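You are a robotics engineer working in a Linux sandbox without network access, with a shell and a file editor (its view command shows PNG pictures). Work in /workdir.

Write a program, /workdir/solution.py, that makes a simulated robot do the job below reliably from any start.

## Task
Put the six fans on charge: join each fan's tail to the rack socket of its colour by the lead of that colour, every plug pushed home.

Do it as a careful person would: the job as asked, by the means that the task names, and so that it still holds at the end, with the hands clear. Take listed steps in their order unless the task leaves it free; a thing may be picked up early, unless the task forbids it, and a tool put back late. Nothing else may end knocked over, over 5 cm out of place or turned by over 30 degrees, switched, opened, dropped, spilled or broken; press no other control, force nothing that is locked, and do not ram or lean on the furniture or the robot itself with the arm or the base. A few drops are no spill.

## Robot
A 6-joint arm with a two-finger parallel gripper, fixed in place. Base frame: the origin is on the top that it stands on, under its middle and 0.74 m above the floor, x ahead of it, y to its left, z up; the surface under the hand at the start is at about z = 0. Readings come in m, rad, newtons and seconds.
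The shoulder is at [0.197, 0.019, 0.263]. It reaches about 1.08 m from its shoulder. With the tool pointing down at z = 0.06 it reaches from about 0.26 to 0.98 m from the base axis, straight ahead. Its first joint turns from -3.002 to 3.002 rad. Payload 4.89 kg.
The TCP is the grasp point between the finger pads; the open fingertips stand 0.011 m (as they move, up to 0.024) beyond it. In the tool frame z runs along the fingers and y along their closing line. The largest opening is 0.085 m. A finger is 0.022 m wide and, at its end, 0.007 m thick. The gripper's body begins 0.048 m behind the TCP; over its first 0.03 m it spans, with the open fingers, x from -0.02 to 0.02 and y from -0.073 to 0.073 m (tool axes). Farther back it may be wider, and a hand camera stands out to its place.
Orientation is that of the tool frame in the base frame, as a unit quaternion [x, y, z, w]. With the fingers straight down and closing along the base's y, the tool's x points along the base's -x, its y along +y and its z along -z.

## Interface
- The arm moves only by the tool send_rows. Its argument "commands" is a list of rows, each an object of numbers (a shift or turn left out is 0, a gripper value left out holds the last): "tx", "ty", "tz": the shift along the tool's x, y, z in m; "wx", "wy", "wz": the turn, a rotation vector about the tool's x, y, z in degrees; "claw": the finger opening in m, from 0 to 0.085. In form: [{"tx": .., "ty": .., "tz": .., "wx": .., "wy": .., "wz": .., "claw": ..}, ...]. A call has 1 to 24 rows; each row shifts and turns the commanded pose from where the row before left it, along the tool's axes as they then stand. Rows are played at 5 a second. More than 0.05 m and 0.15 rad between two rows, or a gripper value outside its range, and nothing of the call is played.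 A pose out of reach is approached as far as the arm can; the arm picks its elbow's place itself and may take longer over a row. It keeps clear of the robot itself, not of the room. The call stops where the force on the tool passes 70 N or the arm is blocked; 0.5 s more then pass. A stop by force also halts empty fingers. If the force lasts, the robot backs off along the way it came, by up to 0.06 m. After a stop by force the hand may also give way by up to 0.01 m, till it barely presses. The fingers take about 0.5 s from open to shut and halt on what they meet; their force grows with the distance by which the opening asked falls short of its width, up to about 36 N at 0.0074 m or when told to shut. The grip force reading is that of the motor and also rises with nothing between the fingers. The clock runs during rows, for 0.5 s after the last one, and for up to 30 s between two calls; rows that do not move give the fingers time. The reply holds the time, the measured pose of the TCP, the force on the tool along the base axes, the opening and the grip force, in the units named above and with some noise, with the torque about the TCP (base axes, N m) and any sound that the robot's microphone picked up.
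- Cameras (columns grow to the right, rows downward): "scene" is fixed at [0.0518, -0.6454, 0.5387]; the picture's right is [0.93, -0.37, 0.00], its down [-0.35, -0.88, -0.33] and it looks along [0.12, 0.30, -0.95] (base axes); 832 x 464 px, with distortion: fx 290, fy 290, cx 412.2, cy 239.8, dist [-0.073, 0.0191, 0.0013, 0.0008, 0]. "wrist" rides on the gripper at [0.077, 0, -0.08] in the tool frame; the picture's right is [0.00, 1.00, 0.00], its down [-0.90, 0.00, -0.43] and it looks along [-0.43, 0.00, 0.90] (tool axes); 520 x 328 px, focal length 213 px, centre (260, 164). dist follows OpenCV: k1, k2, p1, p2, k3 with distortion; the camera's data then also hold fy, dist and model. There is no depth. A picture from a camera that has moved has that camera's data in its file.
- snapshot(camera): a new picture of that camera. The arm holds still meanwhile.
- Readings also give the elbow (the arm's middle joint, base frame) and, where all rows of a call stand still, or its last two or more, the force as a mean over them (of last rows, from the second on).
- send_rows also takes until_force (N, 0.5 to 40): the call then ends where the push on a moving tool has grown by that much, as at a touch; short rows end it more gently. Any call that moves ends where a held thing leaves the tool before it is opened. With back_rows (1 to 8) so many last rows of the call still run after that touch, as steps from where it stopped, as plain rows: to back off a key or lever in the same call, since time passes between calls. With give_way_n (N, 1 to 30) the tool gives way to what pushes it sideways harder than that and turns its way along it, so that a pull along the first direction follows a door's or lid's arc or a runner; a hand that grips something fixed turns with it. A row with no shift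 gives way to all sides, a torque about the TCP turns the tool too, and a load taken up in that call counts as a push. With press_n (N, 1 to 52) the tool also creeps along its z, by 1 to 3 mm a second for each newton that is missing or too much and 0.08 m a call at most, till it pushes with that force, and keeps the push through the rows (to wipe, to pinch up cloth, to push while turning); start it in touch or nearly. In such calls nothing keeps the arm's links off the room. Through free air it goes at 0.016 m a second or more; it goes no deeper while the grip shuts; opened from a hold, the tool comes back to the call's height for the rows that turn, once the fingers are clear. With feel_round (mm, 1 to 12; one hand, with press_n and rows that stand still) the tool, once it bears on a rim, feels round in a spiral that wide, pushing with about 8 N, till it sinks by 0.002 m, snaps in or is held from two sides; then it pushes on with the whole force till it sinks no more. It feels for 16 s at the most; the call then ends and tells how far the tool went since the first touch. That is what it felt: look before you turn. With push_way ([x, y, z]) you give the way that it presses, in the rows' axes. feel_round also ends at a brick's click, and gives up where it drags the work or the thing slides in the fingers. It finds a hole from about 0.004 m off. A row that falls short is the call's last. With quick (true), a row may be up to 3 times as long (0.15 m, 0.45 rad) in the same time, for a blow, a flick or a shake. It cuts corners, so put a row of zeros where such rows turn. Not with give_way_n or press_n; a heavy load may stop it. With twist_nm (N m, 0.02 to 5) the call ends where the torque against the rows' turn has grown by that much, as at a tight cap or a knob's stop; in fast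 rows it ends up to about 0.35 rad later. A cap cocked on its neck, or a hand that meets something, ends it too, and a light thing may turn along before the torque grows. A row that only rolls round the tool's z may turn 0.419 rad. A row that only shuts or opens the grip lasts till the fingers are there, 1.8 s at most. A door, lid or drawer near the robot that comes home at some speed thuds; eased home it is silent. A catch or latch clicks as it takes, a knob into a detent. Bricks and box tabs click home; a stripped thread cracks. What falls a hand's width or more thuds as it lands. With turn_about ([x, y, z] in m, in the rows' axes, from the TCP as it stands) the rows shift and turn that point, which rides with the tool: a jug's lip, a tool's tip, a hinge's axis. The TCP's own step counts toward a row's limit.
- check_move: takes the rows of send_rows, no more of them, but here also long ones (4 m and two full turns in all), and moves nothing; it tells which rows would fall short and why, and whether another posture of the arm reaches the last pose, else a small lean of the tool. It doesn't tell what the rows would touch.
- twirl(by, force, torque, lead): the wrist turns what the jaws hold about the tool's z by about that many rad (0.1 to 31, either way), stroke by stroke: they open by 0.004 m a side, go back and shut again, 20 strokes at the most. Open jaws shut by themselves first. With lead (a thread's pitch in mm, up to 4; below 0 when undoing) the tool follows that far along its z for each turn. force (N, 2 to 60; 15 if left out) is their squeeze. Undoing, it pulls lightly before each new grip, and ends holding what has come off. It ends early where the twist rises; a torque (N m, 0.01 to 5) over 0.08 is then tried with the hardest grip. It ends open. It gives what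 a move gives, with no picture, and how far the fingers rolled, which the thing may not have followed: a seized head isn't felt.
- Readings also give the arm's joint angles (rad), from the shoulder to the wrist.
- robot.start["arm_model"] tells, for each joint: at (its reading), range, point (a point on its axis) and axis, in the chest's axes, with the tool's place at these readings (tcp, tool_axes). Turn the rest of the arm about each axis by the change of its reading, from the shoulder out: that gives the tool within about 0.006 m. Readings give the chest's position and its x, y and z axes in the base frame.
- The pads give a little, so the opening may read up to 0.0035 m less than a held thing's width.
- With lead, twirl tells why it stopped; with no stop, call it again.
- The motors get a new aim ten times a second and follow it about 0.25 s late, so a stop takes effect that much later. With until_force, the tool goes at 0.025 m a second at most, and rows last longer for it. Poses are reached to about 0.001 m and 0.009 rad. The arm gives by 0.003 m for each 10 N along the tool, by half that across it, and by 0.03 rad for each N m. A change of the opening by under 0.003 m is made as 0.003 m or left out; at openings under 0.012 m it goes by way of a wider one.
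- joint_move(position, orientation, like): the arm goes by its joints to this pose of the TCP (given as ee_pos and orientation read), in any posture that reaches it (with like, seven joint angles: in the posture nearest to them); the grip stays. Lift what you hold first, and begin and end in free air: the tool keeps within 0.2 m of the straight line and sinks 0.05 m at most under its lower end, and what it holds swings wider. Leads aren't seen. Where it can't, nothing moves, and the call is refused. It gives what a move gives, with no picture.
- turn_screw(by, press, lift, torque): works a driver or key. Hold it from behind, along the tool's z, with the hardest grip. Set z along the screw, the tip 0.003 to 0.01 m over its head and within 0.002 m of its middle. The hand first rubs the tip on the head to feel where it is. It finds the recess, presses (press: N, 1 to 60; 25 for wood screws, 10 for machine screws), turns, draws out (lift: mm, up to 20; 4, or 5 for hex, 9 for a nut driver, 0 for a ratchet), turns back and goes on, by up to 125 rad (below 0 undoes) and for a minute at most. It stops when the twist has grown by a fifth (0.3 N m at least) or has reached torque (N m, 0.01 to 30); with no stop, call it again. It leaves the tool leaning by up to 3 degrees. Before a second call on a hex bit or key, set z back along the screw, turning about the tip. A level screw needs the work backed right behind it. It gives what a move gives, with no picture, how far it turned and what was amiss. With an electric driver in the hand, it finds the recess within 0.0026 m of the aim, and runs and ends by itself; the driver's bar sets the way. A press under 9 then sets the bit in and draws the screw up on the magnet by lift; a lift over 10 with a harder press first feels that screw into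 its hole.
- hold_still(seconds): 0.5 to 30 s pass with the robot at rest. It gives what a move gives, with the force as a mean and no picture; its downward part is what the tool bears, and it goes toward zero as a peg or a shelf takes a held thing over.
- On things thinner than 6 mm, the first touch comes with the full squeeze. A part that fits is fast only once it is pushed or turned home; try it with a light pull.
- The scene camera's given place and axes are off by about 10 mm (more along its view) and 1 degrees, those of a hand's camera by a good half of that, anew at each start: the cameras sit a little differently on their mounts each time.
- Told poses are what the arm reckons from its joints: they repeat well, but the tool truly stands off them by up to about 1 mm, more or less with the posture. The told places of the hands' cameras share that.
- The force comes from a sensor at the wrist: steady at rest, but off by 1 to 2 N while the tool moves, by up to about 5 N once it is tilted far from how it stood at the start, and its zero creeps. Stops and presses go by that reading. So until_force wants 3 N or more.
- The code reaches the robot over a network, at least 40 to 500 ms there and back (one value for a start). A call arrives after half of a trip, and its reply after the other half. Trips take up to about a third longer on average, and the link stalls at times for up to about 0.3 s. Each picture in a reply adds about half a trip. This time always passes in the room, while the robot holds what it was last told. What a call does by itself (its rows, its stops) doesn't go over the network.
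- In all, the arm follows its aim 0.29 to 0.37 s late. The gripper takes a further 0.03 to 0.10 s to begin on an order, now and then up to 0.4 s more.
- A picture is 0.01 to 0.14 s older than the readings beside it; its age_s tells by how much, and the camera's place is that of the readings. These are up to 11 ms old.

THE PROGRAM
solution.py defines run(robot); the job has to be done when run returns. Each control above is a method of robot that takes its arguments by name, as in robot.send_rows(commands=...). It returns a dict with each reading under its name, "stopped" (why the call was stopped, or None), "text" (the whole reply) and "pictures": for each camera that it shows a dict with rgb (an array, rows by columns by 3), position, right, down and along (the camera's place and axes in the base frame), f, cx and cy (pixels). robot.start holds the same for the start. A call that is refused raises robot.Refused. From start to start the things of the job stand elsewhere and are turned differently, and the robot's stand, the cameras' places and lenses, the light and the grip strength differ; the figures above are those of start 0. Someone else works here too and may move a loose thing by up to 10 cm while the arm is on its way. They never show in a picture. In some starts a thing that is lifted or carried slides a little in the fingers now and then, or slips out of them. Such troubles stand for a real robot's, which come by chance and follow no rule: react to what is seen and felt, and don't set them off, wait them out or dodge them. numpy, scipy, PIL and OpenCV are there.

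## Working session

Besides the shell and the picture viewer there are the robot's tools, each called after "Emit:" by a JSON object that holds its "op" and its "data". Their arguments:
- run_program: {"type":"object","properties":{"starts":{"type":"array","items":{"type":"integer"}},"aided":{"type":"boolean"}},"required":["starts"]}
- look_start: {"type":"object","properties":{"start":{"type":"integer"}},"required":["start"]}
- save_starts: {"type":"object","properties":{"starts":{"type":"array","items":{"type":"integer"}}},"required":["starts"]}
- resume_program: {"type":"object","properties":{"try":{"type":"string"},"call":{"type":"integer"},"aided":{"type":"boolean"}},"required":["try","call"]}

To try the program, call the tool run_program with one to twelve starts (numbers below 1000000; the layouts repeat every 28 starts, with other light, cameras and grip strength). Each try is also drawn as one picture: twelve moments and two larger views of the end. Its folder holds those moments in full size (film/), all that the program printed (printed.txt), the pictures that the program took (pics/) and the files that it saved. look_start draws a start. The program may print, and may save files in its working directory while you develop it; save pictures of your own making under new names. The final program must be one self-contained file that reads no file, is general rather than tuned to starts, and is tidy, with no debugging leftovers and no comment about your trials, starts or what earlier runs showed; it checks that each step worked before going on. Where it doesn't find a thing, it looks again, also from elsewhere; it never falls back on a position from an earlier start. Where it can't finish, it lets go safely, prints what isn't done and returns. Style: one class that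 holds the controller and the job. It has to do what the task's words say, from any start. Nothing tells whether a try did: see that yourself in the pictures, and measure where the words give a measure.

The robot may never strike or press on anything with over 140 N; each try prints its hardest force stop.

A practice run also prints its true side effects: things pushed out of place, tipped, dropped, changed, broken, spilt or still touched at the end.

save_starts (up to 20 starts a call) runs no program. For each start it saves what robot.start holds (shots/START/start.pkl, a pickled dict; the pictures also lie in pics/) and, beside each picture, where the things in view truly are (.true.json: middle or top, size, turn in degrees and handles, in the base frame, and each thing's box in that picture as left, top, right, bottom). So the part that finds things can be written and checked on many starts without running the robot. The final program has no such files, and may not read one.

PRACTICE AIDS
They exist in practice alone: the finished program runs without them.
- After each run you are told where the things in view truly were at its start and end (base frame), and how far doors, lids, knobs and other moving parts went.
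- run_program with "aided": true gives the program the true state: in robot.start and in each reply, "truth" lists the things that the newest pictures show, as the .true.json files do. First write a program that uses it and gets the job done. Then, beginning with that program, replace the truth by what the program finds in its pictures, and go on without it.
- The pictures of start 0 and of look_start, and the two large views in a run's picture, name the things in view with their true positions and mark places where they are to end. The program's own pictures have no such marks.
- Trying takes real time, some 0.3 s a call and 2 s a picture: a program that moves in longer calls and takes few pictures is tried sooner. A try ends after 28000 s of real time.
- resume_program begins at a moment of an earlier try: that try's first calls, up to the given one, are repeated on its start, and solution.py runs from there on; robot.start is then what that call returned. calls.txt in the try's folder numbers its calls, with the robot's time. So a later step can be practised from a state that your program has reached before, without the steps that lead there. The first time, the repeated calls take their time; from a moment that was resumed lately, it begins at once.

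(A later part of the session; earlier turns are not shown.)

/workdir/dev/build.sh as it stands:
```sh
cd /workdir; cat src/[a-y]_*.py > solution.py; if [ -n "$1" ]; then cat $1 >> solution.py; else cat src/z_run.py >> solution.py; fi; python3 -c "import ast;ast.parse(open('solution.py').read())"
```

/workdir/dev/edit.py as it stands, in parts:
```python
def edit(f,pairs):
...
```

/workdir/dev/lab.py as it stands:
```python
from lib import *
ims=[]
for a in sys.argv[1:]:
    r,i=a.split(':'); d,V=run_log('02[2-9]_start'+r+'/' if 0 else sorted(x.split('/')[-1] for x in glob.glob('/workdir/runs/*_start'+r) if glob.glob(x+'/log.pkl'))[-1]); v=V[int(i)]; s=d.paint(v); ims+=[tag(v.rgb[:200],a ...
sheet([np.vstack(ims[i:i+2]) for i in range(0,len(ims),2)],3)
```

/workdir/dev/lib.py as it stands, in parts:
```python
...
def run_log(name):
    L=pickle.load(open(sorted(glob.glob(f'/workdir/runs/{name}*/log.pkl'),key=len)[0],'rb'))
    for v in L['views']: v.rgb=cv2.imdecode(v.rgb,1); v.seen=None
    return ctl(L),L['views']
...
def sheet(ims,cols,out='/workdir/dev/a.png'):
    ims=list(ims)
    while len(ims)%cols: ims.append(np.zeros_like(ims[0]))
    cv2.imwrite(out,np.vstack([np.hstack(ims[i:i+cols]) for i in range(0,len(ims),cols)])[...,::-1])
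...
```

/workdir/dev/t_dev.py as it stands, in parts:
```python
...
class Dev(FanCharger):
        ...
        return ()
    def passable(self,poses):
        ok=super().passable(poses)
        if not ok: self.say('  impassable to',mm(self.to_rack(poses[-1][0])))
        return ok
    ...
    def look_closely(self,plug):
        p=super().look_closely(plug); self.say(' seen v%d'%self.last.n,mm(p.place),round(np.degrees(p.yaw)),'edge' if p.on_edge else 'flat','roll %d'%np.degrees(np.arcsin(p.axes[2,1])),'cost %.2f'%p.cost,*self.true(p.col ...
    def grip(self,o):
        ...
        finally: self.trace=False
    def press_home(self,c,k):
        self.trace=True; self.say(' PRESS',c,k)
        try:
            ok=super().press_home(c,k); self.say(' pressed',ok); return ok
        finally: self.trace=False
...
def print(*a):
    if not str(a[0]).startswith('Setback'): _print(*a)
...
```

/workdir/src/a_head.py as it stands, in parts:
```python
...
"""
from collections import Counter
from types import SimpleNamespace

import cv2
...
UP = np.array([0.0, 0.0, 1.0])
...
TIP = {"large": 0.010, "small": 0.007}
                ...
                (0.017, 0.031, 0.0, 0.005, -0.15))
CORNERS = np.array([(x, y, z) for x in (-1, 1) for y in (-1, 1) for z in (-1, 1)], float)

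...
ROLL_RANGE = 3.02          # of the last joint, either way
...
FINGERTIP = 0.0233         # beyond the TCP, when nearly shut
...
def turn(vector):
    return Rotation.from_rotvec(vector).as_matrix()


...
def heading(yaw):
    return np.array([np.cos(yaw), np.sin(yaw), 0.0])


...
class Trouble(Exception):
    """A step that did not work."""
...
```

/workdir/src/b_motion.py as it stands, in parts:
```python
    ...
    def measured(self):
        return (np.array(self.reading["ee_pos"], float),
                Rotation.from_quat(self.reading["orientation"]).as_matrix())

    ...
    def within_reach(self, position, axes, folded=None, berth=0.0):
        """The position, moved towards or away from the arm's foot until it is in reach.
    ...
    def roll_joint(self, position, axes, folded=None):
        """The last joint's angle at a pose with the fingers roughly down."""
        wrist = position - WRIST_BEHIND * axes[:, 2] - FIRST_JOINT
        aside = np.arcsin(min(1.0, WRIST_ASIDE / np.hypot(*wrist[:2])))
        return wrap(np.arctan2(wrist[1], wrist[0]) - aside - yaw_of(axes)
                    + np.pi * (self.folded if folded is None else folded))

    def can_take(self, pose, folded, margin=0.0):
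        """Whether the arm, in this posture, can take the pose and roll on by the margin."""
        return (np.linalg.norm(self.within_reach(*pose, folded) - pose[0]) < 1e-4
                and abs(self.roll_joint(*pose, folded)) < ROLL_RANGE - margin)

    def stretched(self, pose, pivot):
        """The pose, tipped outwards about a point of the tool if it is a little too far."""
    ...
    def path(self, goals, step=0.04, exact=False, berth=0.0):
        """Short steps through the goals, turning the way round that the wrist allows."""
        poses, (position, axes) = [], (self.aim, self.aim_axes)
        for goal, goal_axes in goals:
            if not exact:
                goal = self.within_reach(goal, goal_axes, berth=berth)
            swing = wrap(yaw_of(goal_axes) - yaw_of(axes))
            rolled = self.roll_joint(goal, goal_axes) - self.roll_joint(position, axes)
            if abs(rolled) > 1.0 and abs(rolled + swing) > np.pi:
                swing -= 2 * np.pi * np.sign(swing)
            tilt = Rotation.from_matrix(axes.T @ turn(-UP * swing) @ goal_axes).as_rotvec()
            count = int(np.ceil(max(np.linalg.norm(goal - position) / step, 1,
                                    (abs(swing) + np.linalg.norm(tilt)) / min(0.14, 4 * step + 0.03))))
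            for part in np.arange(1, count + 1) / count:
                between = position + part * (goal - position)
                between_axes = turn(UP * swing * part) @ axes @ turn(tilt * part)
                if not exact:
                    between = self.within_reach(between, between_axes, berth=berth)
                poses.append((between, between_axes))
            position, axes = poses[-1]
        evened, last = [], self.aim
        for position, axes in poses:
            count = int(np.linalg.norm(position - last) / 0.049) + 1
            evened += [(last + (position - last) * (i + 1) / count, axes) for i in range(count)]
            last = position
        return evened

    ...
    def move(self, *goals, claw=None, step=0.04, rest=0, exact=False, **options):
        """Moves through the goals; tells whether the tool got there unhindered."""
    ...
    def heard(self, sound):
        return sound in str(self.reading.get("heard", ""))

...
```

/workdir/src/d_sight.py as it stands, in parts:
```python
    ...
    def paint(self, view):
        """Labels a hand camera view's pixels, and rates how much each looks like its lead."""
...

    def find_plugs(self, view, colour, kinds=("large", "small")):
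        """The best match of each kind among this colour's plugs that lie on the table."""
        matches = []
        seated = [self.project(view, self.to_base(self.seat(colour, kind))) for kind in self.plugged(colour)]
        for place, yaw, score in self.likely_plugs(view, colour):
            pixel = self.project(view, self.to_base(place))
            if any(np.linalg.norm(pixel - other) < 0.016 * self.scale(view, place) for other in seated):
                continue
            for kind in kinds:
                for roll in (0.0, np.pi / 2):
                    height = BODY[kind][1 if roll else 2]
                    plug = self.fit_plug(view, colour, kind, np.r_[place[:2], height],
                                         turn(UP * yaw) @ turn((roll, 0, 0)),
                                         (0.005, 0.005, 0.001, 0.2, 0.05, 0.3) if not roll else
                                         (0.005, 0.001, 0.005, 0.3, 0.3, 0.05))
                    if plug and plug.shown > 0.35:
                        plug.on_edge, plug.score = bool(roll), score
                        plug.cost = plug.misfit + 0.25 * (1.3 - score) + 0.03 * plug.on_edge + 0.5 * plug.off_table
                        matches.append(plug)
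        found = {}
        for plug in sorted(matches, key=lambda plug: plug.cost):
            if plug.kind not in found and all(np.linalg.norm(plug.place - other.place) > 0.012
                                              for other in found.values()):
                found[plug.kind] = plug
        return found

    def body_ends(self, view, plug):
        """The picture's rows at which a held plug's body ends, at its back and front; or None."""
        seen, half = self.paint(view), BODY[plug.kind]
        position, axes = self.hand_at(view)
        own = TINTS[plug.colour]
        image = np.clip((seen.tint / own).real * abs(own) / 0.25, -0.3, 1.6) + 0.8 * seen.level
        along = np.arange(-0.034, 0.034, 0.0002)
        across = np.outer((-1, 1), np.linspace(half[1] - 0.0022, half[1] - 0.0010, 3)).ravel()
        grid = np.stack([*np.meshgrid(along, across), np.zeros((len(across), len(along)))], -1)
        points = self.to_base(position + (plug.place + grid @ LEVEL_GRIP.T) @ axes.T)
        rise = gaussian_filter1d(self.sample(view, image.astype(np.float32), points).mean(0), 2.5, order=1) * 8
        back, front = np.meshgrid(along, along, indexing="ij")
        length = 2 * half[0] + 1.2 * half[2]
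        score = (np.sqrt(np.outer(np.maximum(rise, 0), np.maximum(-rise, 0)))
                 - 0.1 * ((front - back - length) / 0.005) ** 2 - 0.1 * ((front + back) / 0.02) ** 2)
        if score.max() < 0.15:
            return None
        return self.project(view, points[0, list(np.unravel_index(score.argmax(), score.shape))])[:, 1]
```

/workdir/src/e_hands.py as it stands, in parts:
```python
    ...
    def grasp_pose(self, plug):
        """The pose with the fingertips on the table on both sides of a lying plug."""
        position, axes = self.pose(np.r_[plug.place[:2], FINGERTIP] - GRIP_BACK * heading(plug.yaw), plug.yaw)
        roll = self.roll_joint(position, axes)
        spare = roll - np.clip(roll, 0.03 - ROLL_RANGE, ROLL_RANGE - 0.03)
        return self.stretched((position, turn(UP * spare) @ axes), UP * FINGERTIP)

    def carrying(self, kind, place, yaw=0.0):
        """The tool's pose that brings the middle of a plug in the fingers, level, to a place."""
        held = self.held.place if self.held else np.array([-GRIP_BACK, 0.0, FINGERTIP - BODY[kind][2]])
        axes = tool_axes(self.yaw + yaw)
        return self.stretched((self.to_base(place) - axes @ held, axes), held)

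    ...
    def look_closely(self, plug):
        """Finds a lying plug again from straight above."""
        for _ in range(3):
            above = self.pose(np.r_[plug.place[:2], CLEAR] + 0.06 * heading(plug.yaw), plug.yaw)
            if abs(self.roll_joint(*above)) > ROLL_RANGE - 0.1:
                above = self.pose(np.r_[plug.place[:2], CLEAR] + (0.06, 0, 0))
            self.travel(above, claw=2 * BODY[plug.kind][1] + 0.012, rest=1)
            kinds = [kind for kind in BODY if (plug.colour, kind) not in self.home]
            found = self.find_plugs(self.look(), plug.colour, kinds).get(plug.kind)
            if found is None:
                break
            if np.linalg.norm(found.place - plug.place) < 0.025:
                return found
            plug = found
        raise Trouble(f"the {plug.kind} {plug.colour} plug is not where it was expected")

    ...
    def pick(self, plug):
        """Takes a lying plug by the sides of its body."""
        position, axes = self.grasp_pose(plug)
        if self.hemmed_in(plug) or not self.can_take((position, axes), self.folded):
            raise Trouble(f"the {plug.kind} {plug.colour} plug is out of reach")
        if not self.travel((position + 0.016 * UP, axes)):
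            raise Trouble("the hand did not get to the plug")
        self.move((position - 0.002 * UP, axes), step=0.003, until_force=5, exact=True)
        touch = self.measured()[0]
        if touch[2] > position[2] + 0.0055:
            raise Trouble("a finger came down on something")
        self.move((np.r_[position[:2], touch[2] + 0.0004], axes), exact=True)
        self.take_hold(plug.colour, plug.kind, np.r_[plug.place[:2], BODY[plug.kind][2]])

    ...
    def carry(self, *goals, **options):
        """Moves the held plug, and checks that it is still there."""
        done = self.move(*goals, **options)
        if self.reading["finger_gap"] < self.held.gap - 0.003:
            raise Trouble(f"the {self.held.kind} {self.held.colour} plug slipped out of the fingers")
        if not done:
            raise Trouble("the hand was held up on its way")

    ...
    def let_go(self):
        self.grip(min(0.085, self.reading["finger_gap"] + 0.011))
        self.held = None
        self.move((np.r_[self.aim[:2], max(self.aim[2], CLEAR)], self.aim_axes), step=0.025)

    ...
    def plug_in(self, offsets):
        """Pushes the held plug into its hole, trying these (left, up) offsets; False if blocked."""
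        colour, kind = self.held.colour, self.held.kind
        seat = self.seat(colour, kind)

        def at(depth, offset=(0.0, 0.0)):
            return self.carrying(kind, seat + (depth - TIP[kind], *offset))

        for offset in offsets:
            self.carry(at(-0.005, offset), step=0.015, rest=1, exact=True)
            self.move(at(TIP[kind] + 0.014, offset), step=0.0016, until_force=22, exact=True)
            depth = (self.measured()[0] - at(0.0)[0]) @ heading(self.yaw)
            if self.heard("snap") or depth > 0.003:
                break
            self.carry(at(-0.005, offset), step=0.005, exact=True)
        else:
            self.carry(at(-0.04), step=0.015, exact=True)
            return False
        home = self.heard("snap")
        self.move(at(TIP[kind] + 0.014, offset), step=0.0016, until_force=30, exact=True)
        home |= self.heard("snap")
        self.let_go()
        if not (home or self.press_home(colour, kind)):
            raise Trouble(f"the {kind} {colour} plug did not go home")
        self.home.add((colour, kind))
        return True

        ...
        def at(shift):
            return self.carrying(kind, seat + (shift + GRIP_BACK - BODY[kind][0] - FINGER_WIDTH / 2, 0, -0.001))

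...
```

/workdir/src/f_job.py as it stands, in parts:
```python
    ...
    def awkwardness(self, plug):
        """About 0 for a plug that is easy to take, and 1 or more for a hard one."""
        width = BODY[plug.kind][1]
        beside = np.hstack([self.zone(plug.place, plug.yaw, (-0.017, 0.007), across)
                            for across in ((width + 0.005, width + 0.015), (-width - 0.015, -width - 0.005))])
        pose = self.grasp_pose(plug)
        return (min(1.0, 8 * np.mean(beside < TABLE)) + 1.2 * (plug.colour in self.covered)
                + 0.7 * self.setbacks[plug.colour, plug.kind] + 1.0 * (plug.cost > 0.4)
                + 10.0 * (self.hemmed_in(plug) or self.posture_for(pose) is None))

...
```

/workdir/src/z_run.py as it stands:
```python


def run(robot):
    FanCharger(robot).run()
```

```bash
cd /workdir && python3 - <<'E'
import sys; sys.path.insert(0,'dev')
from edit import edit
edit('src/a_head.py',[("from collections import Counter\n","from collections import Counter\nfrom itertools import product\n"),
("CORNERS = ","GOOD_FIT, WORST_FIT = 0.4, 0.9     # costs of a plug's fit to a picture\nCORNERS = ")])
edit('src/d_sight.py',[
('''kinds=("large", "small")):
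        """The best match of each kind among this colour's plugs that lie on the table."""
        matches = []
''','''kinds):
        """The best match of each kind among this colour's plugs that lie on the table."""
        matches = {kind: [None] for kind in kinds}
'''),
(("                        plug.on_edge, plug.score","    def body_ends"),
'''                        plug.cost = plug.misfit + 0.25 * (1.3 - score) + 0.02 * roll + 0.5 * plug.off_table
                        matches[kind].append(plug)
        choices = [[plug for plug in plugs if plug] for plugs in product(*matches.values())]
        best = min((plugs for plugs in choices
                    if len(plugs) < 2 or np.linalg.norm(plugs[0].place - plugs[1].place) > 0.012),
                   key=lambda plugs: sum(min(plug.cost, GOOD_FIT) + 0.2 * plug.cost - GOOD_FIT - 0.2 * WORST_FIT
                                         for plug in plugs))
        return {plug.kind: plug for plug in best}

''')])
edit('src/b_motion.py',[
("    def can_take(self",'''    def within_roll(self, position, axes):
        """The axes, turned about the vertical as far as the last joint's range demands."""
        roll = self.roll_joint(position, axes)
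        return turn(UP * (roll - np.clip(roll, 0.03 - ROLL_RANGE, ROLL_RANGE - 0.03))) @ axes

    def can_take(self'''),
('''                goal = self.within_reach(goal, goal_axes, berth=berth)
''','''                goal = self.within_reach(goal, goal_axes, berth=berth)
                goal_axes = self.within_roll(goal, goal_axes)
'''),
('''                    between = self.within_reach(between, between_axes, berth=berth)
''','''                    between = self.within_reach(between, between_axes, berth=berth)
                    between_axes = self.within_roll(between, between_axes)
'''),
(("        evened, last = [], self.aim","    def passable"),'''        evened, last = [], (self.aim, self.aim_axes)
        for position, axes in poses:
            twist = Rotation.from_matrix(last[1].T @ axes).as_rotvec()
            count = int(max(np.linalg.norm(position - last[0]) / 0.049, np.linalg.norm(twist) / 0.148)) + 1
            evened += [(last[0] + part * (position - last[0]), last[1] @ turn(part * twist))
                       for part in np.arange(1, count + 1) / count]
            last = position, axes
        return evened

''')])
edit('src/e_hands.py',[
(("        roll = self.roll_joint(position, axes)\n        spare","    def carrying"),'''        return self.stretched((position, self.within_roll(position, axes)), UP * FINGERTIP)

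'''),
("            if found is None:\n","            if found is None or found.cost > GOOD_FIT + 0.2 * self.setbacks[plug.colour, plug.kind]:\n"),
("touch[2] + 0.0004","touch[2] + 0.0011"),
(("        for offset in offsets:\n            self.carry(at(-0.005","    def press_home"),'''        def push(offset, beyond, force):
            self.move(at(TIP[kind] + beyond, offset), step=0.0016, until_force=force, exact=True)
            return self.heard("snap"), (self.measured()[0] - at(0.0)[0]) @ heading(self.yaw)

        for offset in offsets:
            self.carry(at(-0.005, offset), step=0.015, rest=1, exact=True)
            snapped, depth = push(offset, 0.014, 22)
            if snapped or depth > 0.0016:
                snapped_now, depth = push(offset, 0.028, 30)
                snapped |= snapped_now
            if snapped or depth > 0.0035:
                self.let_go()
                if not (snapped or self.press_home(colour, kind)):
                    raise Trouble(f"the {kind} {colour} plug did not go home")
                self.home.add((colour, kind))
                return True
            self.carry(at(-0.005, offset), step=0.005, exact=True)
        self.carry(at(-0.04), step=0.015, exact=True)
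        return False

''')])
edit('src/f_job.py',[("(plug.cost > 0.4)","(plug.cost > GOOD_FIT)")])
edit('dev/t_dev.py',[("'edge' if p.on_edge else 'flat'","'edge' if abs(p.axes[2,1])>0.7 else 'flat'")])
E
cd dev; time python3 bench.py new2 027_start528 026_start58 023_start20 026_start147 027_start382 023_start3 | cut -c1-200
```

```text
close
 white  n  38 missed  0 wrong  0 othercolour  0 phantom  0 med [0.5 0.5 0.4] p98 [1.5 1.6 2. ] cost p50/98 [0.12 0.22] []
 pink   n  54 missed  0 wrong  0 othercolour  0 phantom  0 med [0.7 0.8 0.4] p98 [2.1 1.6 1.8] cost p50/98 [0.11 0.19] []
 green  n  48 missed  0 wrong  2 othercolour  0 phantom  1 med [0.6 0.6 0.4] p98 [2.1 1.4 2. ] cost p50/98 [0.1  0.13] ['58:31', '382:19']
 blue   n  44 missed  0 wrong  0 othercolour  0 phantom  1 med [0.7 0.6 0.4] p98 [1.5 2.  3.2] cost p50/98 [0.08 0.17] []
 yellow n  36 missed  0 wrong  0 othercolour  0 phantom  1 med [0.5 0.4 0.4] p98 [1.6 1.6 1.2] cost p50/98 [0.09 0.12] []
 purple n   0 missed  0 wrong  0 othercolour  0 phantom  0 med [0. 0. 0.] p98 [0. 0. 0.] cost p50/98 [0. 0.] []
survey
 white  n  91 missed  0 wrong  6 othercolour  0 phantom  2 med [0.7 1.  1.4] p98 [2.1 3.2 4.4] cost p50/98 [0.24 0.36] ['528:10', '528:10', '528:14', '58:15', '58:15']
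 pink   n  92 missed  0 wrong  3 othercolour  0 phantom  5 med [1.  0.7 1. ] p98 [2.8 2.8 6. ] cost p50/98 [0.17 0.25] ['20:71', '147:10', '147:15']
 green  n 200 missed  0 wrong  6 othercolour  0 phantom  0 med [0.7 0.7 0.8] p98 [2.7 5.2 3.1] cost p50/98 [0.19 0.23] ['3:10', '3:15', '3:23', '3:31', '3:34']
 blue   n 138 missed  0 wrong  0 othercolour  0 phantom  0 med [0.7 0.8 0.7] p98 [3.7 2.8 5.2] cost p50/98 [0.17 0.23] []
 yellow n 100 missed  0 wrong  0 othercolour  0 phantom 11 med [0.6 0.6 0.8] p98 [2.7 2.1 9.4] cost p50/98 [0.18 0.21] []
 purple n   0 missed  0 wrong  0 othercolour  0 phantom  0 med [0. 0. 0.] p98 [0. 0. 0.] cost p50/98 [0. 0.] []
real	2m43.598s
user	5m0.235s
sys	0m0.524s
```

```bash
cd /workdir/dev; python3 - <<'E'
import pickle,numpy as np
from lib import *
R=pickle.load(open('/tmp/B_new2.pkl','rb'))
for q in R:
    if (q[0][9:],q[1]) in (('58',31),('382',19),('58',15),('528',10)) and q[3] in('green','white'): print(q[0][9:],q[1],q[3],q[4],q[5],round(q[6],2),q[7] and np.round(q[7]).astype(int),q[8])
ims=[]
for r,i in (('026_start58',31),('027_start382',19)):
    d,V=run_log(r); ims.append(V[i].rgb)
d,V=run_log('027_start528'); v=V[10]; s=d.paint(v); c=np.s_[80:189,380:520]
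ims.append(cv2.resize(np.dstack([np.clip(s.likeness['white'][c]*200,0,255).astype(np.uint8)]*3),(520,328),interpolation=0))
sheet(ims,3)
E
```

```text
528 10 white large True 0.41 [ 2 55  1] ('white', 'small')
528 10 white small True 0.33 [ -1 -51   0] ('white', 'large')
528 10 green large True 0.2 [-1  1 -2] None
528 10 green small True 0.2 [ 1  0 -1] None
58 15 white large True 0.38 [ 3 53 -3] ('white', 'small')
58 15 white small True 0.27 [ -5 -50   0] ('white', 'large')
58 15 green large True 0.2 [-3  0  1] None
58 15 green small True 0.2 [-1  0  1] None
58 31 green large False 0.13 [ 0 52 -2] ('green', 'small')
58 31 green small True 0.27 [  0 -50  -6] ('green', 'large')
382 19 green large False 0.14 [ 3 52  6] ('green', 'small')
382 19 green small True 0.56 [-46   3 166] None
```

View /workdir/dev/a.png

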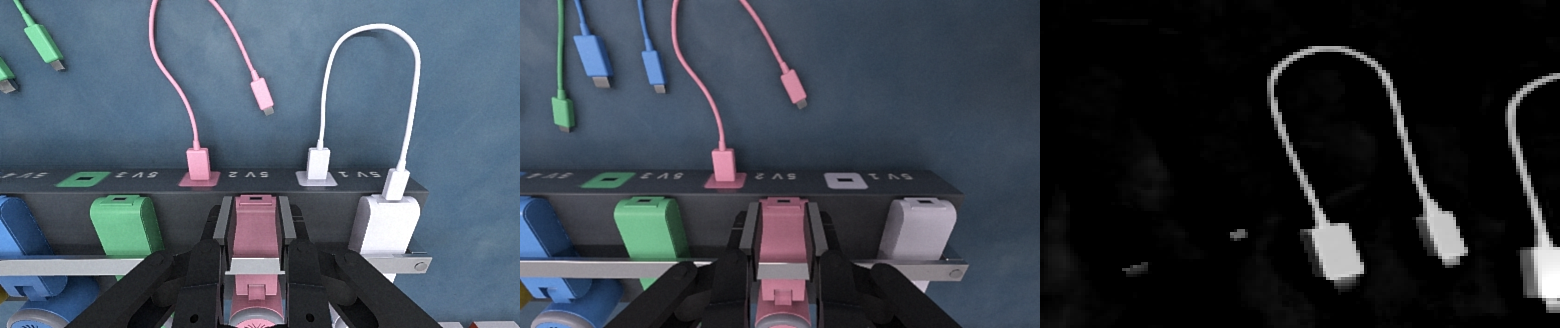

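```bash
cd /workdir && sed -i 's/+ 0.02 \* roll +/+ 0.04 * roll +/' src/d_sight.py && bash dev/build.sh dev/t_dev.py
```

```text
(no output)
```

Emit:
{"op": "run_program", "data": {"starts": [1005,1015,1020,1051,1090,1125,1150,1187,1227,1243], "aided": true}}

```text
start 1005: the program ran to its end; ended at 534 s after 383 calls; force stops 0; side effects: none; picture: runs/028_start1005/film.png
truly, at the start (base frame, m): white lead middle [0.143, -0.397, 0.002]; small white plug middle [0.216, -0.366, 0.004], turned -86.0 degrees; large white plug middle [0.219, -0.419, 0.005], turned -86.0 degrees; pink lead middle [0.078, -0.298, 0.002]; small pink plug middle [0.156, -0.281, 0.004], turned -97.0 degrees; large pink plug middle [0.149, -0.334, 0.005], turned -97.0 degrees; green lead middle [0.183, -0.608, 0.002]; small green plug middle [0.261, -0.593, 0.004], turned -98.0 degrees; large green plug middle [0.253, -0.645, 0.005], turned -98.0 degrees; blue lead middle [0.146, -0.493, 0.002]; small blue plug middle [0.217, -0.459, 0.004], turned -83.0 degrees; large blue plug middle [0.223, -0.512, 0.005], turned -83.0 degrees; yellow lead middle [0.115, -0.817, 0.002]; small yellow plug middle [0.178, -0.769, 0.004], turned -72.0 degrees; large yellow plug middle [0.194, -0.819, 0.005], turned -72.0 degrees; purple lead middle [0.198, -0.685, 0.002]
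truly, at the end (base frame, m): white lead middle [0.233, -0.281, 0.027]; small white plug middle [0.305, -0.259, 0.06], turned -90.0 degrees; large white plug middle [0.304, -0.312, 0.026], turned -90.0 degrees; pink lead middle [0.233, -0.392, 0.028]; small pink plug middle [0.305, -0.369, 0.06], turned -90.0 degrees; large pink plug middle [0.304, -0.422, 0.026], turned -90.0 degrees; green lead middle [0.233, -0.502, 0.029]; small green plug middle [0.305, -0.479, 0.06], turned -90.0 degrees; large green plug middle [0.305, -0.532, 0.026], turned -90.0 degrees; blue lead middle [0.234, -0.612, 0.028]; small blue plug middle [0.305, -0.589, 0.06], turned -90.0 degrees; large blue plug middle [0.305, -0.642, 0.027], turned -90.0 degrees; yellow lead middle [0.234, -0.722, 0.029]; small yellow plug middle [0.306, -0.699, 0.06], turned -90.0 degrees; large yellow plug middle [0.305, -0.752, 0.027], turned -90.0 degrees; purple lead middle [0.234, -0.832, 0.029]
All six fans are on charge.
home 12 pictures 76 sim 534 real 629 cpu 35

start 1015: the program ran to its end; ended at 571 s after 416 calls; force stops 0; side effects: none; picture: runs/028_start1015/film.png
truly, at the start (base frame, m): white lead middle [0.223, 0.364, 0.002]; small white plug middle [0.149, 0.336, 0.004], turned 92.0 degrees; large white plug middle [0.148, 0.389, 0.005], turned 92.0 degrees; pink lead middle [0.31, 0.318, 0.002]; small pink plug middle [0.25, 0.266, 0.004], turned 112.0 degrees; large pink plug middle [0.231, 0.316, 0.005], turned 112.0 degrees; green lead middle [0.224, 0.603, 0.006]; small green plug middle [0.149, 0.576, 0.004], turned 81.0 degrees; large green plug middle [0.158, 0.628, 0.005], turned 81.0 degrees; blue lead middle [0.252, 0.469, 0.002];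 small blue plug middle [0.173, 0.459, 0.004], turned 78.0 degrees; large blue plug middle [0.185, 0.511, 0.005], turned 78.0 degrees; yellow lead middle [0.24, 0.813, 0.002]; small yellow plug middle [0.161, 0.809, 0.004], turned 75.0 degrees; large yellow plug middle [0.176, 0.859, 0.005], turned 75.0 degrees; purple lead middle [0.291, 0.654, 0.003]
truly, at the end (base frame, m): white lead middle [0.168, 0.211, 0.027]; small white plug middle [0.096, 0.19, 0.06], turned 89.0 degrees; large white plug middle [0.097, 0.243, 0.027], turned 89.0 degrees; pink lead middle [0.17, 0.322, 0.029]; small pink plug middle [0.098, 0.3, 0.06], turned 89.0 degrees; large pink plug middle [0.099, 0.353, 0.026], turned 89.0 degrees; green lead middle [0.17, 0.444, 0.033]; small green plug middle [0.1, 0.41, 0.06], turned 89.0 degrees; large green plug middle [0.102, 0.463, 0.026], turned 89.0 degrees; blue lead middle [0.173, 0.541, 0.027]; small blue plug middle [0.102, 0.52, 0.06], turned 89.0 degrees; large blue plug middle [0.104, 0.573, 0.027], turned 89.0 degrees; yellow lead middle [0.176, 0.652, 0.029]; small yellow plug middle [0.104, 0.63, 0.06], turned 89.0 degrees; large yellow plug middle [0.106, 0.683, 0.027], turned 89.0 degrees; purple lead middle [0.179, 0.762, 0.028]
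All six fans are on charge.
home 12 pictures 73 sim 571 real 679 cpu 35

start 1020: the program ran to its end; ended at 567 s after 403 calls; force stops 0; side effects: none; picture: runs/028_start1020/film.png
truly, at the start (base frame, m): white lead middle [0.353, -0.158, 0.002]; small white plug middle [0.402, -0.096, 0.004], turned -57.0 degrees; large white plug middle [0.431, -0.141, 0.005], turned -57.0 degrees; pink lead middle [0.291, -0.021, 0.002]; small pink plug middle [0.342, 0.04, 0.004], turned -59.0 degrees; large pink plug middle [0.369, -0.005, 0.005], turned -58.0 degrees; green lead middle [0.546, -0.289, 0.002]; small green plug middle [0.601, -0.232, 0.004], turned -63.0 degrees; large green plug middle [0.624, -0.28, 0.005], turned -63.0 degrees; blue lead middle [0.476, -0.227, 0.002]; small blue plug middle [0.51, -0.156, 0.004], turned -45.0 degrees; large blue plug middle [0.547, -0.194, 0.005], turned -45.0 degrees; yellow lead middle [0.705, -0.439, 0.002]; small yellow plug middle [0.738, -0.366, 0.004], turned -43.0 degrees; large yellow plug middle [0.776, -0.403, 0.005], turned -43.0 degrees; purple lead middle [0.576, -0.406, 0.002]
truly, at the end (base frame, m): white lead middle [0.35, -0.036, 0.028]; small white plug middle [0.385, 0.031, 0.06], turned -45.0 degrees; large white plug middle [0.422, -0.007, 0.027], turned -45.0 degrees; pink lead middle [0.428, -0.114, 0.028]; small pink plug middle [0.463, -0.047, 0.06], turned -45.0 degrees; large pink plug middle [0.5, -0.085, 0.026], turned -45.0 degrees; green lead middle [0.506, -0.191, 0.028]; small green plug middle [0.541, -0.125, 0.06], turned -45.0 degrees; large green plug middle [0.578, -0.163, 0.027], turned -45.0 degrees; blue lead middle [0.584, -0.269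, 0.028]; small blue plug middle [0.619, -0.203, 0.06], turned -45.0 degrees; large blue plug middle [0.656, -0.241, 0.027], turned -45.0 degrees; yellow lead middle [0.661, -0.347, 0.029]; small yellow plug middle [0.696, -0.28, 0.061], turned -45.0 degrees; large yellow plug middle [0.733, -0.318, 0.027], turned -45.0 degrees; purple lead middle [0.739, -0.425, 0.029]
All six fans are on charge.
home 12 pictures 79 sim 567 real 657 cpu 36

start 1051: the program ran to its end; ended at 545 s after 375 calls; force stops 0; side effects: none; picture: runs/028_start1051/film.png
truly, at the start (base frame, m): white lead middle [0.102, -0.462, 0.003]; small white plug middle [0.18, -0.445, 0.004], turned -96.0 degrees; large white plug middle [0.172, -0.498, 0.005], turned -97.0 degrees; pink lead middle [0.116, -0.265, 0.002]; small pink plug middle [0.194, -0.277, 0.004], turned -118.0 degrees; large pink plug middle [0.169, -0.324, 0.005], turned -118.0 degrees; green lead middle [0.136, -0.6, 0.002]; small green plug middle [0.206, -0.563, 0.004], turned -81.0 degrees; large green plug middle [0.213, -0.616, 0.005], turned -81.0 degrees; blue lead middle [0.175, -0.485, 0.003]; small blue plug middle [0.238, -0.432, 0.004], turned -86.0 degrees; large blue plug middle [0.241, -0.485, 0.005], turned -86.0 degrees; yellow lead middle [0.175, -0.863, 0.002]; small yellow plug middle [0.249, -0.834, 0.004], turned -88.0 degrees; large yellow plug middle [0.251, -0.887, 0.005], turned -88.0 degrees; purple lead middle [0.159, -0.695, 0.002]
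truly, at the end (base frame, m): white lead middle [0.208, -0.247, 0.028]; small white plug middle [0.28, -0.223, 0.06], turned -89.0 degrees; large white plug middle [0.28, -0.277, 0.026], turned -89.0 degrees; pink lead middle [0.211, -0.358, 0.027]; small pink plug middle [0.282, -0.333, 0.06], turned -89.0 degrees; large pink plug middle [0.282, -0.387, 0.027], turned -88.0 degrees; green lead middle [0.214, -0.467, 0.028]; small green plug middle [0.285, -0.443, 0.06], turned -89.0 degrees; large green plug middle [0.285, -0.496, 0.027], turned -89.0 degrees; blue lead middle [0.223, -0.6, 0.031]; small blue plug middle [0.287, -0.553, 0.06], turned -89.0 degrees; large blue plug middle [0.288, -0.606, 0.026], turned -89.0 degrees; yellow lead middle [0.218, -0.687, 0.029]; small yellow plug middle [0.29, -0.663, 0.06], turned -89.0 degrees; large yellow plug middle [0.29, -0.716, 0.027], turned -89.0 degrees; purple lead middle [0.221, -0.798, 0.029]
All six fans are on charge.
home 12 pictures 73 sim 545 real 652 cpu 35

start 1090: the program ran to its end; ended at 632 s after 400 calls; force stops 0; side effects: none; picture: runs/028_start1090/film.png
truly, at the start (base frame, m): white lead middle [0.754, -0.131, 0.002]; small white plug middle [0.75, -0.21, 0.004], turned 158.0 degrees; large white plug middle [0.701, -0.19, 0.005], turned 158.0 degrees; pink lead middle [0.83, -0.179, 0.002]; small pink plug middle [0.852, -0.255, 0.004], turned 178.0 degrees; large pink plug middle [0.799, -0.252, 0.005], turned 178.0 degrees; green lead middle [0.477, -0.135, 0.003]; small green plug middle [0.501, -0.209, 0.005], turned 179.0 degrees; large green plug middle [0.454, -0.21, 0.005], turned -178.0 degrees; blue lead middle [0.533, -0.155, 0.004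]; small blue plug middle [0.597, -0.202, 0.004], turned -145.0 degrees; large blue plug middle [0.553, -0.231, 0.005], turned -145.0 degrees; yellow lead middle [0.314, -0.102, 0.002]; small yellow plug middle [0.328, -0.18, 0.004], turned 172.0 degrees; large yellow plug middle [0.276, -0.172, 0.005], turned 172.0 degrees; purple lead middle [0.391, -0.193, 0.002]
truly, at the end (base frame, m): white lead middle [0.806, -0.226, 0.027]; small white plug middle [0.828, -0.298, 0.06], turned 180.0 degrees; large white plug middle [0.775, -0.297, 0.027], turned 180.0 degrees; pink lead middle [0.696, -0.225, 0.028]; small pink plug middle [0.718, -0.297, 0.06], turned 180.0 degrees; large pink plug middle [0.665, -0.296, 0.026], turned 180.0 degrees; green lead middle [0.587, -0.226, 0.026]; small green plug middle [0.608, -0.296, 0.06], turned 180.0 degrees; large green plug middle [0.554, -0.295, 0.027], turned -179.0 degrees; blue lead middle [0.475, -0.224, 0.028]; small blue plug middle [0.498, -0.296, 0.06], turned 180.0 degrees; large blue plug middle [0.445, -0.295, 0.026], turned 180.0 degrees; yellow lead middle [0.366, -0.224, 0.027]; small yellow plug middle [0.388, -0.295, 0.06], turned 180.0 degrees; large yellow plug middle [0.335, -0.294, 0.026], turned 180.0 degrees; purple lead middle [0.255, -0.222, 0.028]
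All six fans are on charge.
home 12 pictures 76 sim 632 real 726 cpu 35

start 1125: the program ran to its end; ended at 695 s after 382 calls; force stops 0; side effects: none; picture: runs/028_start1125/film.png
truly, at the start (base frame, m): white lead middle [0.304, 0.41, 0.003]; small white plug middle [0.226, 0.394, 0.004], turned 82.0 degrees; large white plug middle [0.234, 0.447, 0.005], turned 82.0 degrees; pink lead middle [0.3, 0.339, 0.002]; small pink plug middle [0.25, 0.277, 0.004], turned 122.0 degrees; large pink plug middle [0.223, 0.323, 0.005], turned 122.0 degrees; green lead middle [0.262, 0.647, 0.002]; small green plug middle [0.21, 0.587, 0.004], turned 121.0 degrees; large green plug middle [0.184, 0.633, 0.005], turned 121.0 degrees; blue lead middle [0.249, 0.453, 0.002]; small blue plug middle [0.17, 0.457, 0.004], turned 68.0 degrees; large blue plug middle [0.19, 0.506, 0.005], turned 68.0 degrees; yellow lead middle [0.231, 0.842, 0.002]; small yellow plug middle [0.16, 0.807, 0.004], turned 98.0 degrees; large yellow plug middle [0.153, 0.86, 0.005], turned 98.0 degrees; purple lead middle [0.238, 0.714, 0.002]
truly, at the end (base frame, m): white lead middle [0.184, 0.262, 0.028]; small white plug middle [0.113, 0.239, 0.06], turned 90.0 degrees; large white plug middle [0.113, 0.292, 0.027], turned 90.0 degrees; pink lead middle [0.183, 0.372, 0.028]; small pink plug middle [0.112, 0.349, 0.06], turned 90.0 degrees; large pink plug middle [0.112, 0.402, 0.027], turned 90.0 degrees; green lead middle [0.183, 0.481, 0.028]; small green plug middle [0.111, 0.459, 0.06], turned 90.0 degrees; large green plug middle [0.112, 0.512, 0.027], turned 90.0 degrees; blue lead middle [0.182, 0.592, 0.028]; small blue plug middle [0.11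, 0.569, 0.06], turned 90.0 degrees; large blue plug middle [0.111, 0.622, 0.027], turned 90.0 degrees; yellow lead middle [0.182, 0.702, 0.03]; small yellow plug middle [0.109, 0.679, 0.06], turned 90.0 degrees; large yellow plug middle [0.11, 0.732, 0.027], turned 90.0 degrees; purple lead middle [0.181, 0.812, 0.029]
All six fans are on charge.
home 12 pictures 73 sim 695 real 748 cpu 37

start 1150: the program ran to its end; ended at 606 s after 440 calls; force stops 0; side effects: none; picture: runs/028_start1150/film.png
truly, at the start (base frame, m): white lead middle [0.697, -0.15, 0.004]; small white plug middle [0.749, -0.21, 0.004], turned -157.0 degrees; large white plug middle [0.701, -0.228, 0.005], turned -156.0 degrees; pink lead middle [0.856, -0.169, 0.002]; small pink plug middle [0.889, -0.241, 0.004], turned -174.0 degrees; large pink plug middle [0.836, -0.245, 0.005], turned -174.0 degrees; green lead middle [0.505, -0.128, 0.002]; small green plug middle [0.551, -0.192, 0.004], turned -163.0 degrees; large green plug middle [0.5, -0.207, 0.005], turned -163.0 degrees; blue lead middle [0.643, -0.18, 0.002]; small blue plug middle [0.648, -0.259, 0.004], turned 165.0 degrees; large blue plug middle [0.598, -0.244, 0.005], turned 164.0 degrees; yellow lead middle [0.267, -0.122, 0.002]; small yellow plug middle [0.311, -0.188, 0.004], turned -166.0 degrees; large yellow plug middle [0.259, -0.201, 0.005], turned -166.0 degrees; purple lead middle [0.414, -0.113, 0.002]
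truly, at the end (base frame, m): white lead middle [0.811, -0.224, 0.027]; small white plug middle [0.833, -0.295, 0.06], turned 179.0 degrees; large white plug middle [0.78, -0.294, 0.027], turned 180.0 degrees; pink lead middle [0.701, -0.222, 0.028]; small pink plug middle [0.723, -0.294, 0.06], turned 179.0 degrees; large pink plug middle [0.67, -0.293, 0.026], turned 180.0 degrees; green lead middle [0.591, -0.221, 0.029]; small green plug middle [0.612, -0.293, 0.06], turned 179.0 degrees; large green plug middle [0.559, -0.292, 0.026], turned 179.0 degrees; blue lead middle [0.481, -0.221, 0.026]; small blue plug middle [0.503, -0.292, 0.06], turned 179.0 degrees; large blue plug middle [0.449, -0.291, 0.026], turned 180.0 degrees; yellow lead middle [0.372, -0.221, 0.027]; small yellow plug middle [0.393, -0.291, 0.061], turned 180.0 degrees; large yellow plug middle [0.339, -0.29, 0.026], turned 180.0 degrees; purple lead middle [0.261, -0.219, 0.025]
All six fans are on charge.
home 12 pictures 86 sim 606 real 708 cpu 45

start 1187: the program ran to its end; ended at 529 s after 391 calls; force stops 0; side effects: none; picture: runs/028_start1187/film.png
truly, at the start (base frame, m): white lead middle [0.164, 0.385, 0.002]; small white plug middle [0.097, 0.426, 0.004], turned 39.0 degrees; large white plug middle [0.138, 0.459, 0.005], turned 39.0 degrees; pink lead middle [0.074, 0.265, 0.002]; small pink plug middle [0.009, 0.31, 0.004], turned 36.0 degrees; large pink plug middle [0.052, 0.341, 0.005], turned 36.0 degrees; green lead middle [0.321, 0.499, 0.002]; small green plug middle [0.258, 0.547, 0.004], turned 33.0 degrees; large green plug middle [0.303, 0.576, 0.005], turned 33.0 degrees; blue lead middle [0.25, 0.467, 0.002]; small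 blue plug middle [0.172, 0.48, 0.004], turned 61.0 degrees; large blue plug middle [0.198, 0.526, 0.005], turned 61.0 degrees; yellow lead middle [0.469, 0.663, 0.002]; small yellow plug middle [0.401, 0.703, 0.004], turned 40.0 degrees; large yellow plug middle [0.442, 0.737, 0.005], turned 40.0 degrees; purple lead middle [0.423, 0.615, 0.002]
truly, at the end (base frame, m): white lead middle [0.081, 0.377, 0.029]; small white plug middle [0.013, 0.41, 0.06], turned 47.0 degrees; large white plug middle [0.05, 0.448, 0.026], turned 47.0 degrees; pink lead middle [0.156, 0.457, 0.027]; small pink plug middle [0.089, 0.49, 0.06], turned 47.0 degrees; large pink plug middle [0.126, 0.528, 0.027], turned 47.0 degrees; green lead middle [0.232, 0.537, 0.029]; small green plug middle [0.164, 0.57, 0.06], turned 47.0 degrees; large green plug middle [0.201, 0.608, 0.026], turned 47.0 degrees; blue lead middle [0.307, 0.617, 0.028]; small blue plug middle [0.24, 0.65, 0.06], turned 47.0 degrees; large blue plug middle [0.277, 0.688, 0.027], turned 47.0 degrees; yellow lead middle [0.383, 0.697, 0.028]; small yellow plug middle [0.316, 0.73, 0.06], turned 47.0 degrees; large yellow plug middle [0.353, 0.768, 0.027], turned 47.0 degrees; purple lead middle [0.46, 0.776, 0.03]
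All six fans are on charge.
home 12 pictures 81 sim 529 real 630 cpu 37

start 1227: the program ran to its end; ended at 645 s after 381 calls; force stops 0; side effects: none; picture: runs/028_start1227/film.png
truly, at the start (base frame, m): white lead middle [0.292, 0.422, 0.002]; small white plug middle [0.223, 0.384, 0.004], turned 100.0 degrees; large white plug middle [0.214, 0.436, 0.005], turned 100.0 degrees; pink lead middle [0.298, 0.323, 0.002]; small pink plug middle [0.235, 0.275, 0.004], turned 108.0 degrees; large pink plug middle [0.219, 0.325, 0.005], turned 108.0 degrees; green lead middle [0.267, 0.601, 0.002]; small green plug middle [0.19, 0.582, 0.004], turned 85.0 degrees; large green plug middle [0.195, 0.634, 0.005], turned 85.0 degrees; blue lead middle [0.26, 0.525, 0.002]; small blue plug middle [0.187, 0.494, 0.004], turned 94.0 degrees; large blue plug middle [0.184, 0.547, 0.005], turned 94.0 degrees; yellow lead middle [0.305, 0.815, 0.002]; small yellow plug middle [0.237, 0.774, 0.004], turned 102.0 degrees; large yellow plug middle [0.227, 0.826, 0.005], turned 102.0 degrees; purple lead middle [0.238, 0.727, 0.002]
truly, at the end (base frame, m): white lead middle [0.181, 0.256, 0.027]; small white plug middle [0.109, 0.235, 0.06], turned 90.0 degrees; large white plug middle [0.11, 0.288, 0.027], turned 90.0 degrees; pink lead middle [0.182, 0.367, 0.029]; small pink plug middle [0.11, 0.345, 0.06], turned 90.0 degrees; large pink plug middle [0.111, 0.398, 0.026], turned 90.0 degrees; green lead middle [0.182, 0.476, 0.028]; small green plug middle [0.11, 0.455, 0.06], turned 90.0 degrees; large green plug middle [0.111, 0.508, 0.027], turned 90.0 degrees; blue lead middle [0.183, 0.587, 0.029]; small blue plug middle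 [0.11, 0.564, 0.06], turned 90.0 degrees; large blue plug middle [0.111, 0.618, 0.027], turned 90.0 degrees; yellow lead middle [0.183, 0.697, 0.029]; small yellow plug middle [0.111, 0.674, 0.061], turned 90.0 degrees; large yellow plug middle [0.112, 0.728, 0.027], turned 90.0 degrees; purple lead middle [0.184, 0.807, 0.029]
All six fans are on charge.
home 12 pictures 73 sim 645 real 718 cpu 34

start 1243: the program ran to its end; ended at 561 s after 377 calls; force stops 0; side effects: none; picture: runs/028_start1243/film.png
truly, at the start (base frame, m): white lead middle [0.164, 0.385, 0.002]; small white plug middle [0.096, 0.426, 0.004], turned 39.0 degrees; large white plug middle [0.138, 0.459, 0.005], turned 39.0 degrees; pink lead middle [0.074, 0.265, 0.002]; small pink plug middle [0.009, 0.31, 0.004], turned 36.0 degrees; large pink plug middle [0.052, 0.341, 0.005], turned 36.0 degrees; green lead middle [0.321, 0.499, 0.002]; small green plug middle [0.258, 0.547, 0.004], turned 33.0 degrees; large green plug middle [0.303, 0.576, 0.005], turned 33.0 degrees; blue lead middle [0.25, 0.467, 0.002]; small blue plug middle [0.172, 0.48, 0.004], turned 61.0 degrees; large blue plug middle [0.198, 0.526, 0.005], turned 61.0 degrees; yellow lead middle [0.469, 0.663, 0.002]; small yellow plug middle [0.401, 0.703, 0.004], turned 40.0 degrees; large yellow plug middle [0.442, 0.737, 0.005], turned 40.0 degrees; purple lead middle [0.423, 0.615, 0.002]
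truly, at the end (base frame, m): white lead middle [0.08, 0.377, 0.027]; small white plug middle [0.013, 0.41, 0.06], turned 47.0 degrees; large white plug middle [0.05, 0.448, 0.027], turned 47.0 degrees; pink lead middle [0.157, 0.457, 0.028]; small pink plug middle [0.089, 0.49, 0.06], turned 47.0 degrees; large pink plug middle [0.126, 0.528, 0.026], turned 47.0 degrees; green lead middle [0.232, 0.536, 0.028]; small green plug middle [0.164, 0.57, 0.06], turned 47.0 degrees; large green plug middle [0.201, 0.608, 0.026], turned 47.0 degrees; blue lead middle [0.307, 0.617, 0.028]; small blue plug middle [0.24, 0.65, 0.06], turned 47.0 degrees; large blue plug middle [0.277, 0.688, 0.027], turned 47.0 degrees; yellow lead middle [0.383, 0.697, 0.028]; small yellow plug middle [0.315, 0.73, 0.06], turned 47.0 degrees; large yellow plug middle [0.352, 0.768, 0.027], turned 47.0 degrees; purple lead middle [0.459, 0.776, 0.029]
All six fans are on charge.
home 12 pictures 73 sim 561 real 647 cpu 35
```

```bash
cd /workdir; cp -r src /workdir/dev/src_028; python3 dev/s.py 028 | grep -v "WAY\|^$" | cut -c1-150
```

```text
== 028_start1005 home 12 pictures 76 sim 534 real 629 cpu 35 | aside 3 folds 0 impass 0 lag 1
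 388 STEP v55 connect large blue awk 0.00 covered  loose 4 h
 411  ends v58 [-2.1 -1. ] TRUE [-59.3, -54.9, 25.3] 0 89
   insp [-0.8, -0.7, -0.6, -0.6, -0.5, -0.1, -1.2, -0.8, -1.0, -0.4, -0.7, -0.6]
== 028_start1015 home 12 pictures 73 sim 571 real 679 cpu 35 | aside 3 folds 4 impass 27 lag 3
 525 STEP v66 connect small yellow awk 0.00 covered  loose 2
 554  PRESS blue large
 569  pressed True
   insp [-1.3, -1.1, -0.8, -0.8, -0.8, -0.6, -1.5, -0.9, -0.8, -0.5, -0.8, -0.8]
== 028_start1020 home 12 pictures 79 sim 567 real 657 cpu 36 | aside 3 folds 2 impass 0 lag 0
 131 STEP v23 connect large white awk 0.00 covered  loose 10
 158  ends v26 [-2.2 -2. ] TRUE [-58.6, 274.0, 24.5] 0 90
 262 STEP v38 connect large blue awk 0.00 covered  loose 8 h
 287  ends v41 [-0.8 -2.2] TRUE [-58.5, -55.5, 24.5] 0 87
   insp [-0.9, -0.6, -0.6, -0.6, -0.8, -0.3, -1.2, -1.0, -0.9, -0.4, -1.1, -0.9]
== 028_start1051 home 12 pictures 73 sim 545 real 652 cpu 35 | aside 3 folds 2 impass 0 lag 0
 170 STEP v27 connect large white awk 0.83 covered {'blue'} loose 10 home 2
 447 STEP v58 connect small purple awk 0.80 covered  loose 4 home 9
   insp [-0.7, -0.5, -0.7, -0.5, -0.8, -0.2, -1.2, -0.8, -1.1, -0.4, -0.8, -0.7]
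== 028_start1090 home 12 pictures 76 sim 632 real 726 cpu 35 | aside 3 folds 2 impass 0 lag 7
 150 STEP v23 connect large white awk 0.00 covered {'green',
 190  BLOCKED
 449 STEP v54 lay_aside large green awk 1.20 covered {'green', 'blue'} loose 4 home 8
 486 STEP v58 connect large green awk 1.20 covered {'green', 'blue'} loose 4 home 8
 491  seen v59 [-163.5, -159.6, 5.0] 0 flat roll 4 cost 0.08 TRUE [-163.4, -160.0, 6.6] 0 78
 529 STEP v61 connect small green awk 1.20 covered {'green', 'blue'} loose 4 home 9
   insp [-0.7, -0.7, -0.6, -0.4, -1.1, -0.7, -1.2, -0.8, -0.9, -0.7, -1.4, -1.0]
== 028_start1125 home 12 pictures 73 sim 695 real 748 cpu 37 | aside 3 folds 4 impass 2 lag 1
 142 STEP v19 connect large white awk 0.89 covered {'blue'} loose 12 home 0
   insp [-0.7, -0.2, -0.7, -0.2, -1.1, -0.3, -1.2, -1.1, -0.7, -0.4, -0.8, -0.7]
== 028_start1150 home 12 pictures 86 sim 606 real 708 cpu 45 | aside 4 folds 2 impass 0 lag 1
 255 STEP v39 connect large pink awk 1.00 covered  loose 8 home 4
 265 SETBACK the large pink plug is not where it was expected
 279 STEP v42 connect large pink awk 0.76 covered  loose 8 home 4
 402 STEP v58 connect large yellow awk 1.00 covered  loose 4 home 8
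 415 SETBACK the large yellow plug is not where it was expected
 525 STEP v73 connect large yellow awk 0.70 covered  loose 2 home 10
 558 STEP v76 connect small yellow awk 0.00 covered  loose 2
 559  seen v77 [-80.3, -104.9, 5.0] 18 flat roll 0 cost 0.09 TRUE [-80.6, -105.0, 7.5] 21 81
 576  seen v80 [-67.6, -110.1, 4.5] 8 flat roll -7 cost 0.07 TRUE [-68.6, -109.9, 7.5] 10 80
   insp [-0.9, -0.8, -0.7, -0.6, -1.0, -0.6, -1.3, -1.1, -0.6, -0.5, -1.1, -0.7]
== 028_start1187 home 12 pictures 81 sim 529 real 630 cpu 37 | aside 3 folds 0 impass 6 lag 1
   insp [-0.8, -0.6, -1.0, -0.6, -0.8, -0.4, -1.1, -0.8, -1.0, -0.7, -1.1, -1.0]
== 028_start1227 home 12 pictures 73 sim 645 real 718 cpu 34 | aside 3 folds 4 impass 2 lag 0
 344 STEP v38 connect small blue awk 1.00 covered  loose 8 home 5
 532 STEP v58 connect small purple awk 1.00 covered  loose 4 home 9
   insp [-1.4, -1.3, -0.8, -0.9, -0.3, -0.0, -0.6, -0.2, 0.9, 1.1, 1.1, 1.1]
== 028_start1243 home 12 pictures 73 sim 561 real 647 cpu 35 | aside 3 folds 0 impass 5 lag 4
   insp [-1.1, -0.8, -1.1, -1.0, -0.8, -0.4, -1.4, -0.8, -1.1, -0.6, -1.1, -0.9]
```

```bash
cd /workdir && python3 - <<'E'
import glob,re,numpy as np
R={'large':[], 'small':[]}
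for f in sorted(glob.glob('/workdir/runs/02[6-8]*/dev.txt')):
    for l in open(f):
        m=re.search(r'insp v\d+ (\w+) (\w+) \(\[(\S+),.*TRUE \[(\S+), (\S+), (\S+)\] (\S+) (\S+)',l)
        if m: R[m[2]].append((float(m[4]),float(m[3]),int(m[7]),int(m[8]),f.split('/')[-2][9:],m[1]))
for k,r in R.items():
    a=np.array([x[:4] for x in r]); print(k,len(r),np.percentile(a,[0,2,50,98,100],axis=0).T.round(1).tolist(),sorted(r)[:3])
E
cd dev; python3 - <<'E'
from lib import *
d,V=run_log('028_start1150')
for i,c in ((39,'pink'),(40,'pink'),(43,'pink'),(58,'yellow'),(59,'yellow'),(74,'yellow')):
    d.home=V[i].home; print(i,[(p.kind,(p.place*1e3).round().tolist(),round(p.cost,2),round(p.misfit,2),round(p.off_table,2)) for p in d.find_plugs(V[i],c,['large','small']).values()])
E
python3 lab.py 1150:39 1150:40 1150:43 1150:58 1150:59 1150:74
```

```text
large 146 [[-15.9, -15.2, -14.2, -13.0, -12.6], [-1.5, -1.4, -0.8, -0.1, 0.9], [0.0, 0.0, 0.0, 1.0, 1.0], [88.0, 88.0, 90.0, 91.0, 91.0]] [(-15.9, -0.7, 0, 90, '234', 'white'), (-15.3, -0.2, 0, 90, '234', 'yellow'), (-15.2, -0.9, 0, 88, '469', 'yellow')]
small 146 [[-15.1, -14.9, -13.4, -12.4, -12.0], [-1.3, -1.1, -0.6, 0.2, 1.1], [-1.0, 0.0, 0.0, 1.0, 1.0], [85.0, 90.0, 91.0, 92.0, 92.0]] [(-15.1, -0.2, 0, 91, '234', 'green'), (-15.0, -0.5, 0, 92, '234', 'pink'), (-14.9, -1.0, -1, 92, '118', 'white')]
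39 [('large', [-151.0, 373.0, 9.0], np.float64(0.42), np.float64(0.33), np.float64(0.02)), ('small', [-68.0, 384.0, 4.0], np.float64(0.19), np.float64(0.18), np.float64(0.03))]
40 [('large', [-164.0, 374.0, 4.0], np.float64(0.57), np.float64(0.51), np.float64(0.01)), ('small', [-151.0, 377.0, 7.0], np.float64(0.5), np.float64(0.37), np.float64(0.01))]
43 [('large', [-64.0, 331.0, 6.0], np.float64(0.08), np.float64(0.07), np.float64(0.04)), ('small', [-68.0, 383.0, 5.0], np.float64(0.09), np.float64(0.09), np.float64(0.03))]
58 [('large', [-209.0, -221.0, 9.0], np.float64(0.72), np.float64(0.57), np.float64(0.08)), ('small', [-115.0, -195.0, 4.0], np.float64(0.18), np.float64(0.14), np.float64(0.08))]
59 [('large', [-178.0, -267.0, 4.0], np.float64(0.57), np.float64(0.47), np.float64(0.03)), ('small', [-194.0, -269.0, 4.0], np.float64(0.58), np.float64(0.48), np.float64(0.03))]
74 [('large', [-173.0, -145.0, 5.0], np.float64(0.1), np.float64(0.08), np.float64(0.07)), ('small', [-144.0, -107.0, 5.0], np.float64(0.09), np.float64(0.07), np.float64(0.05))]
```

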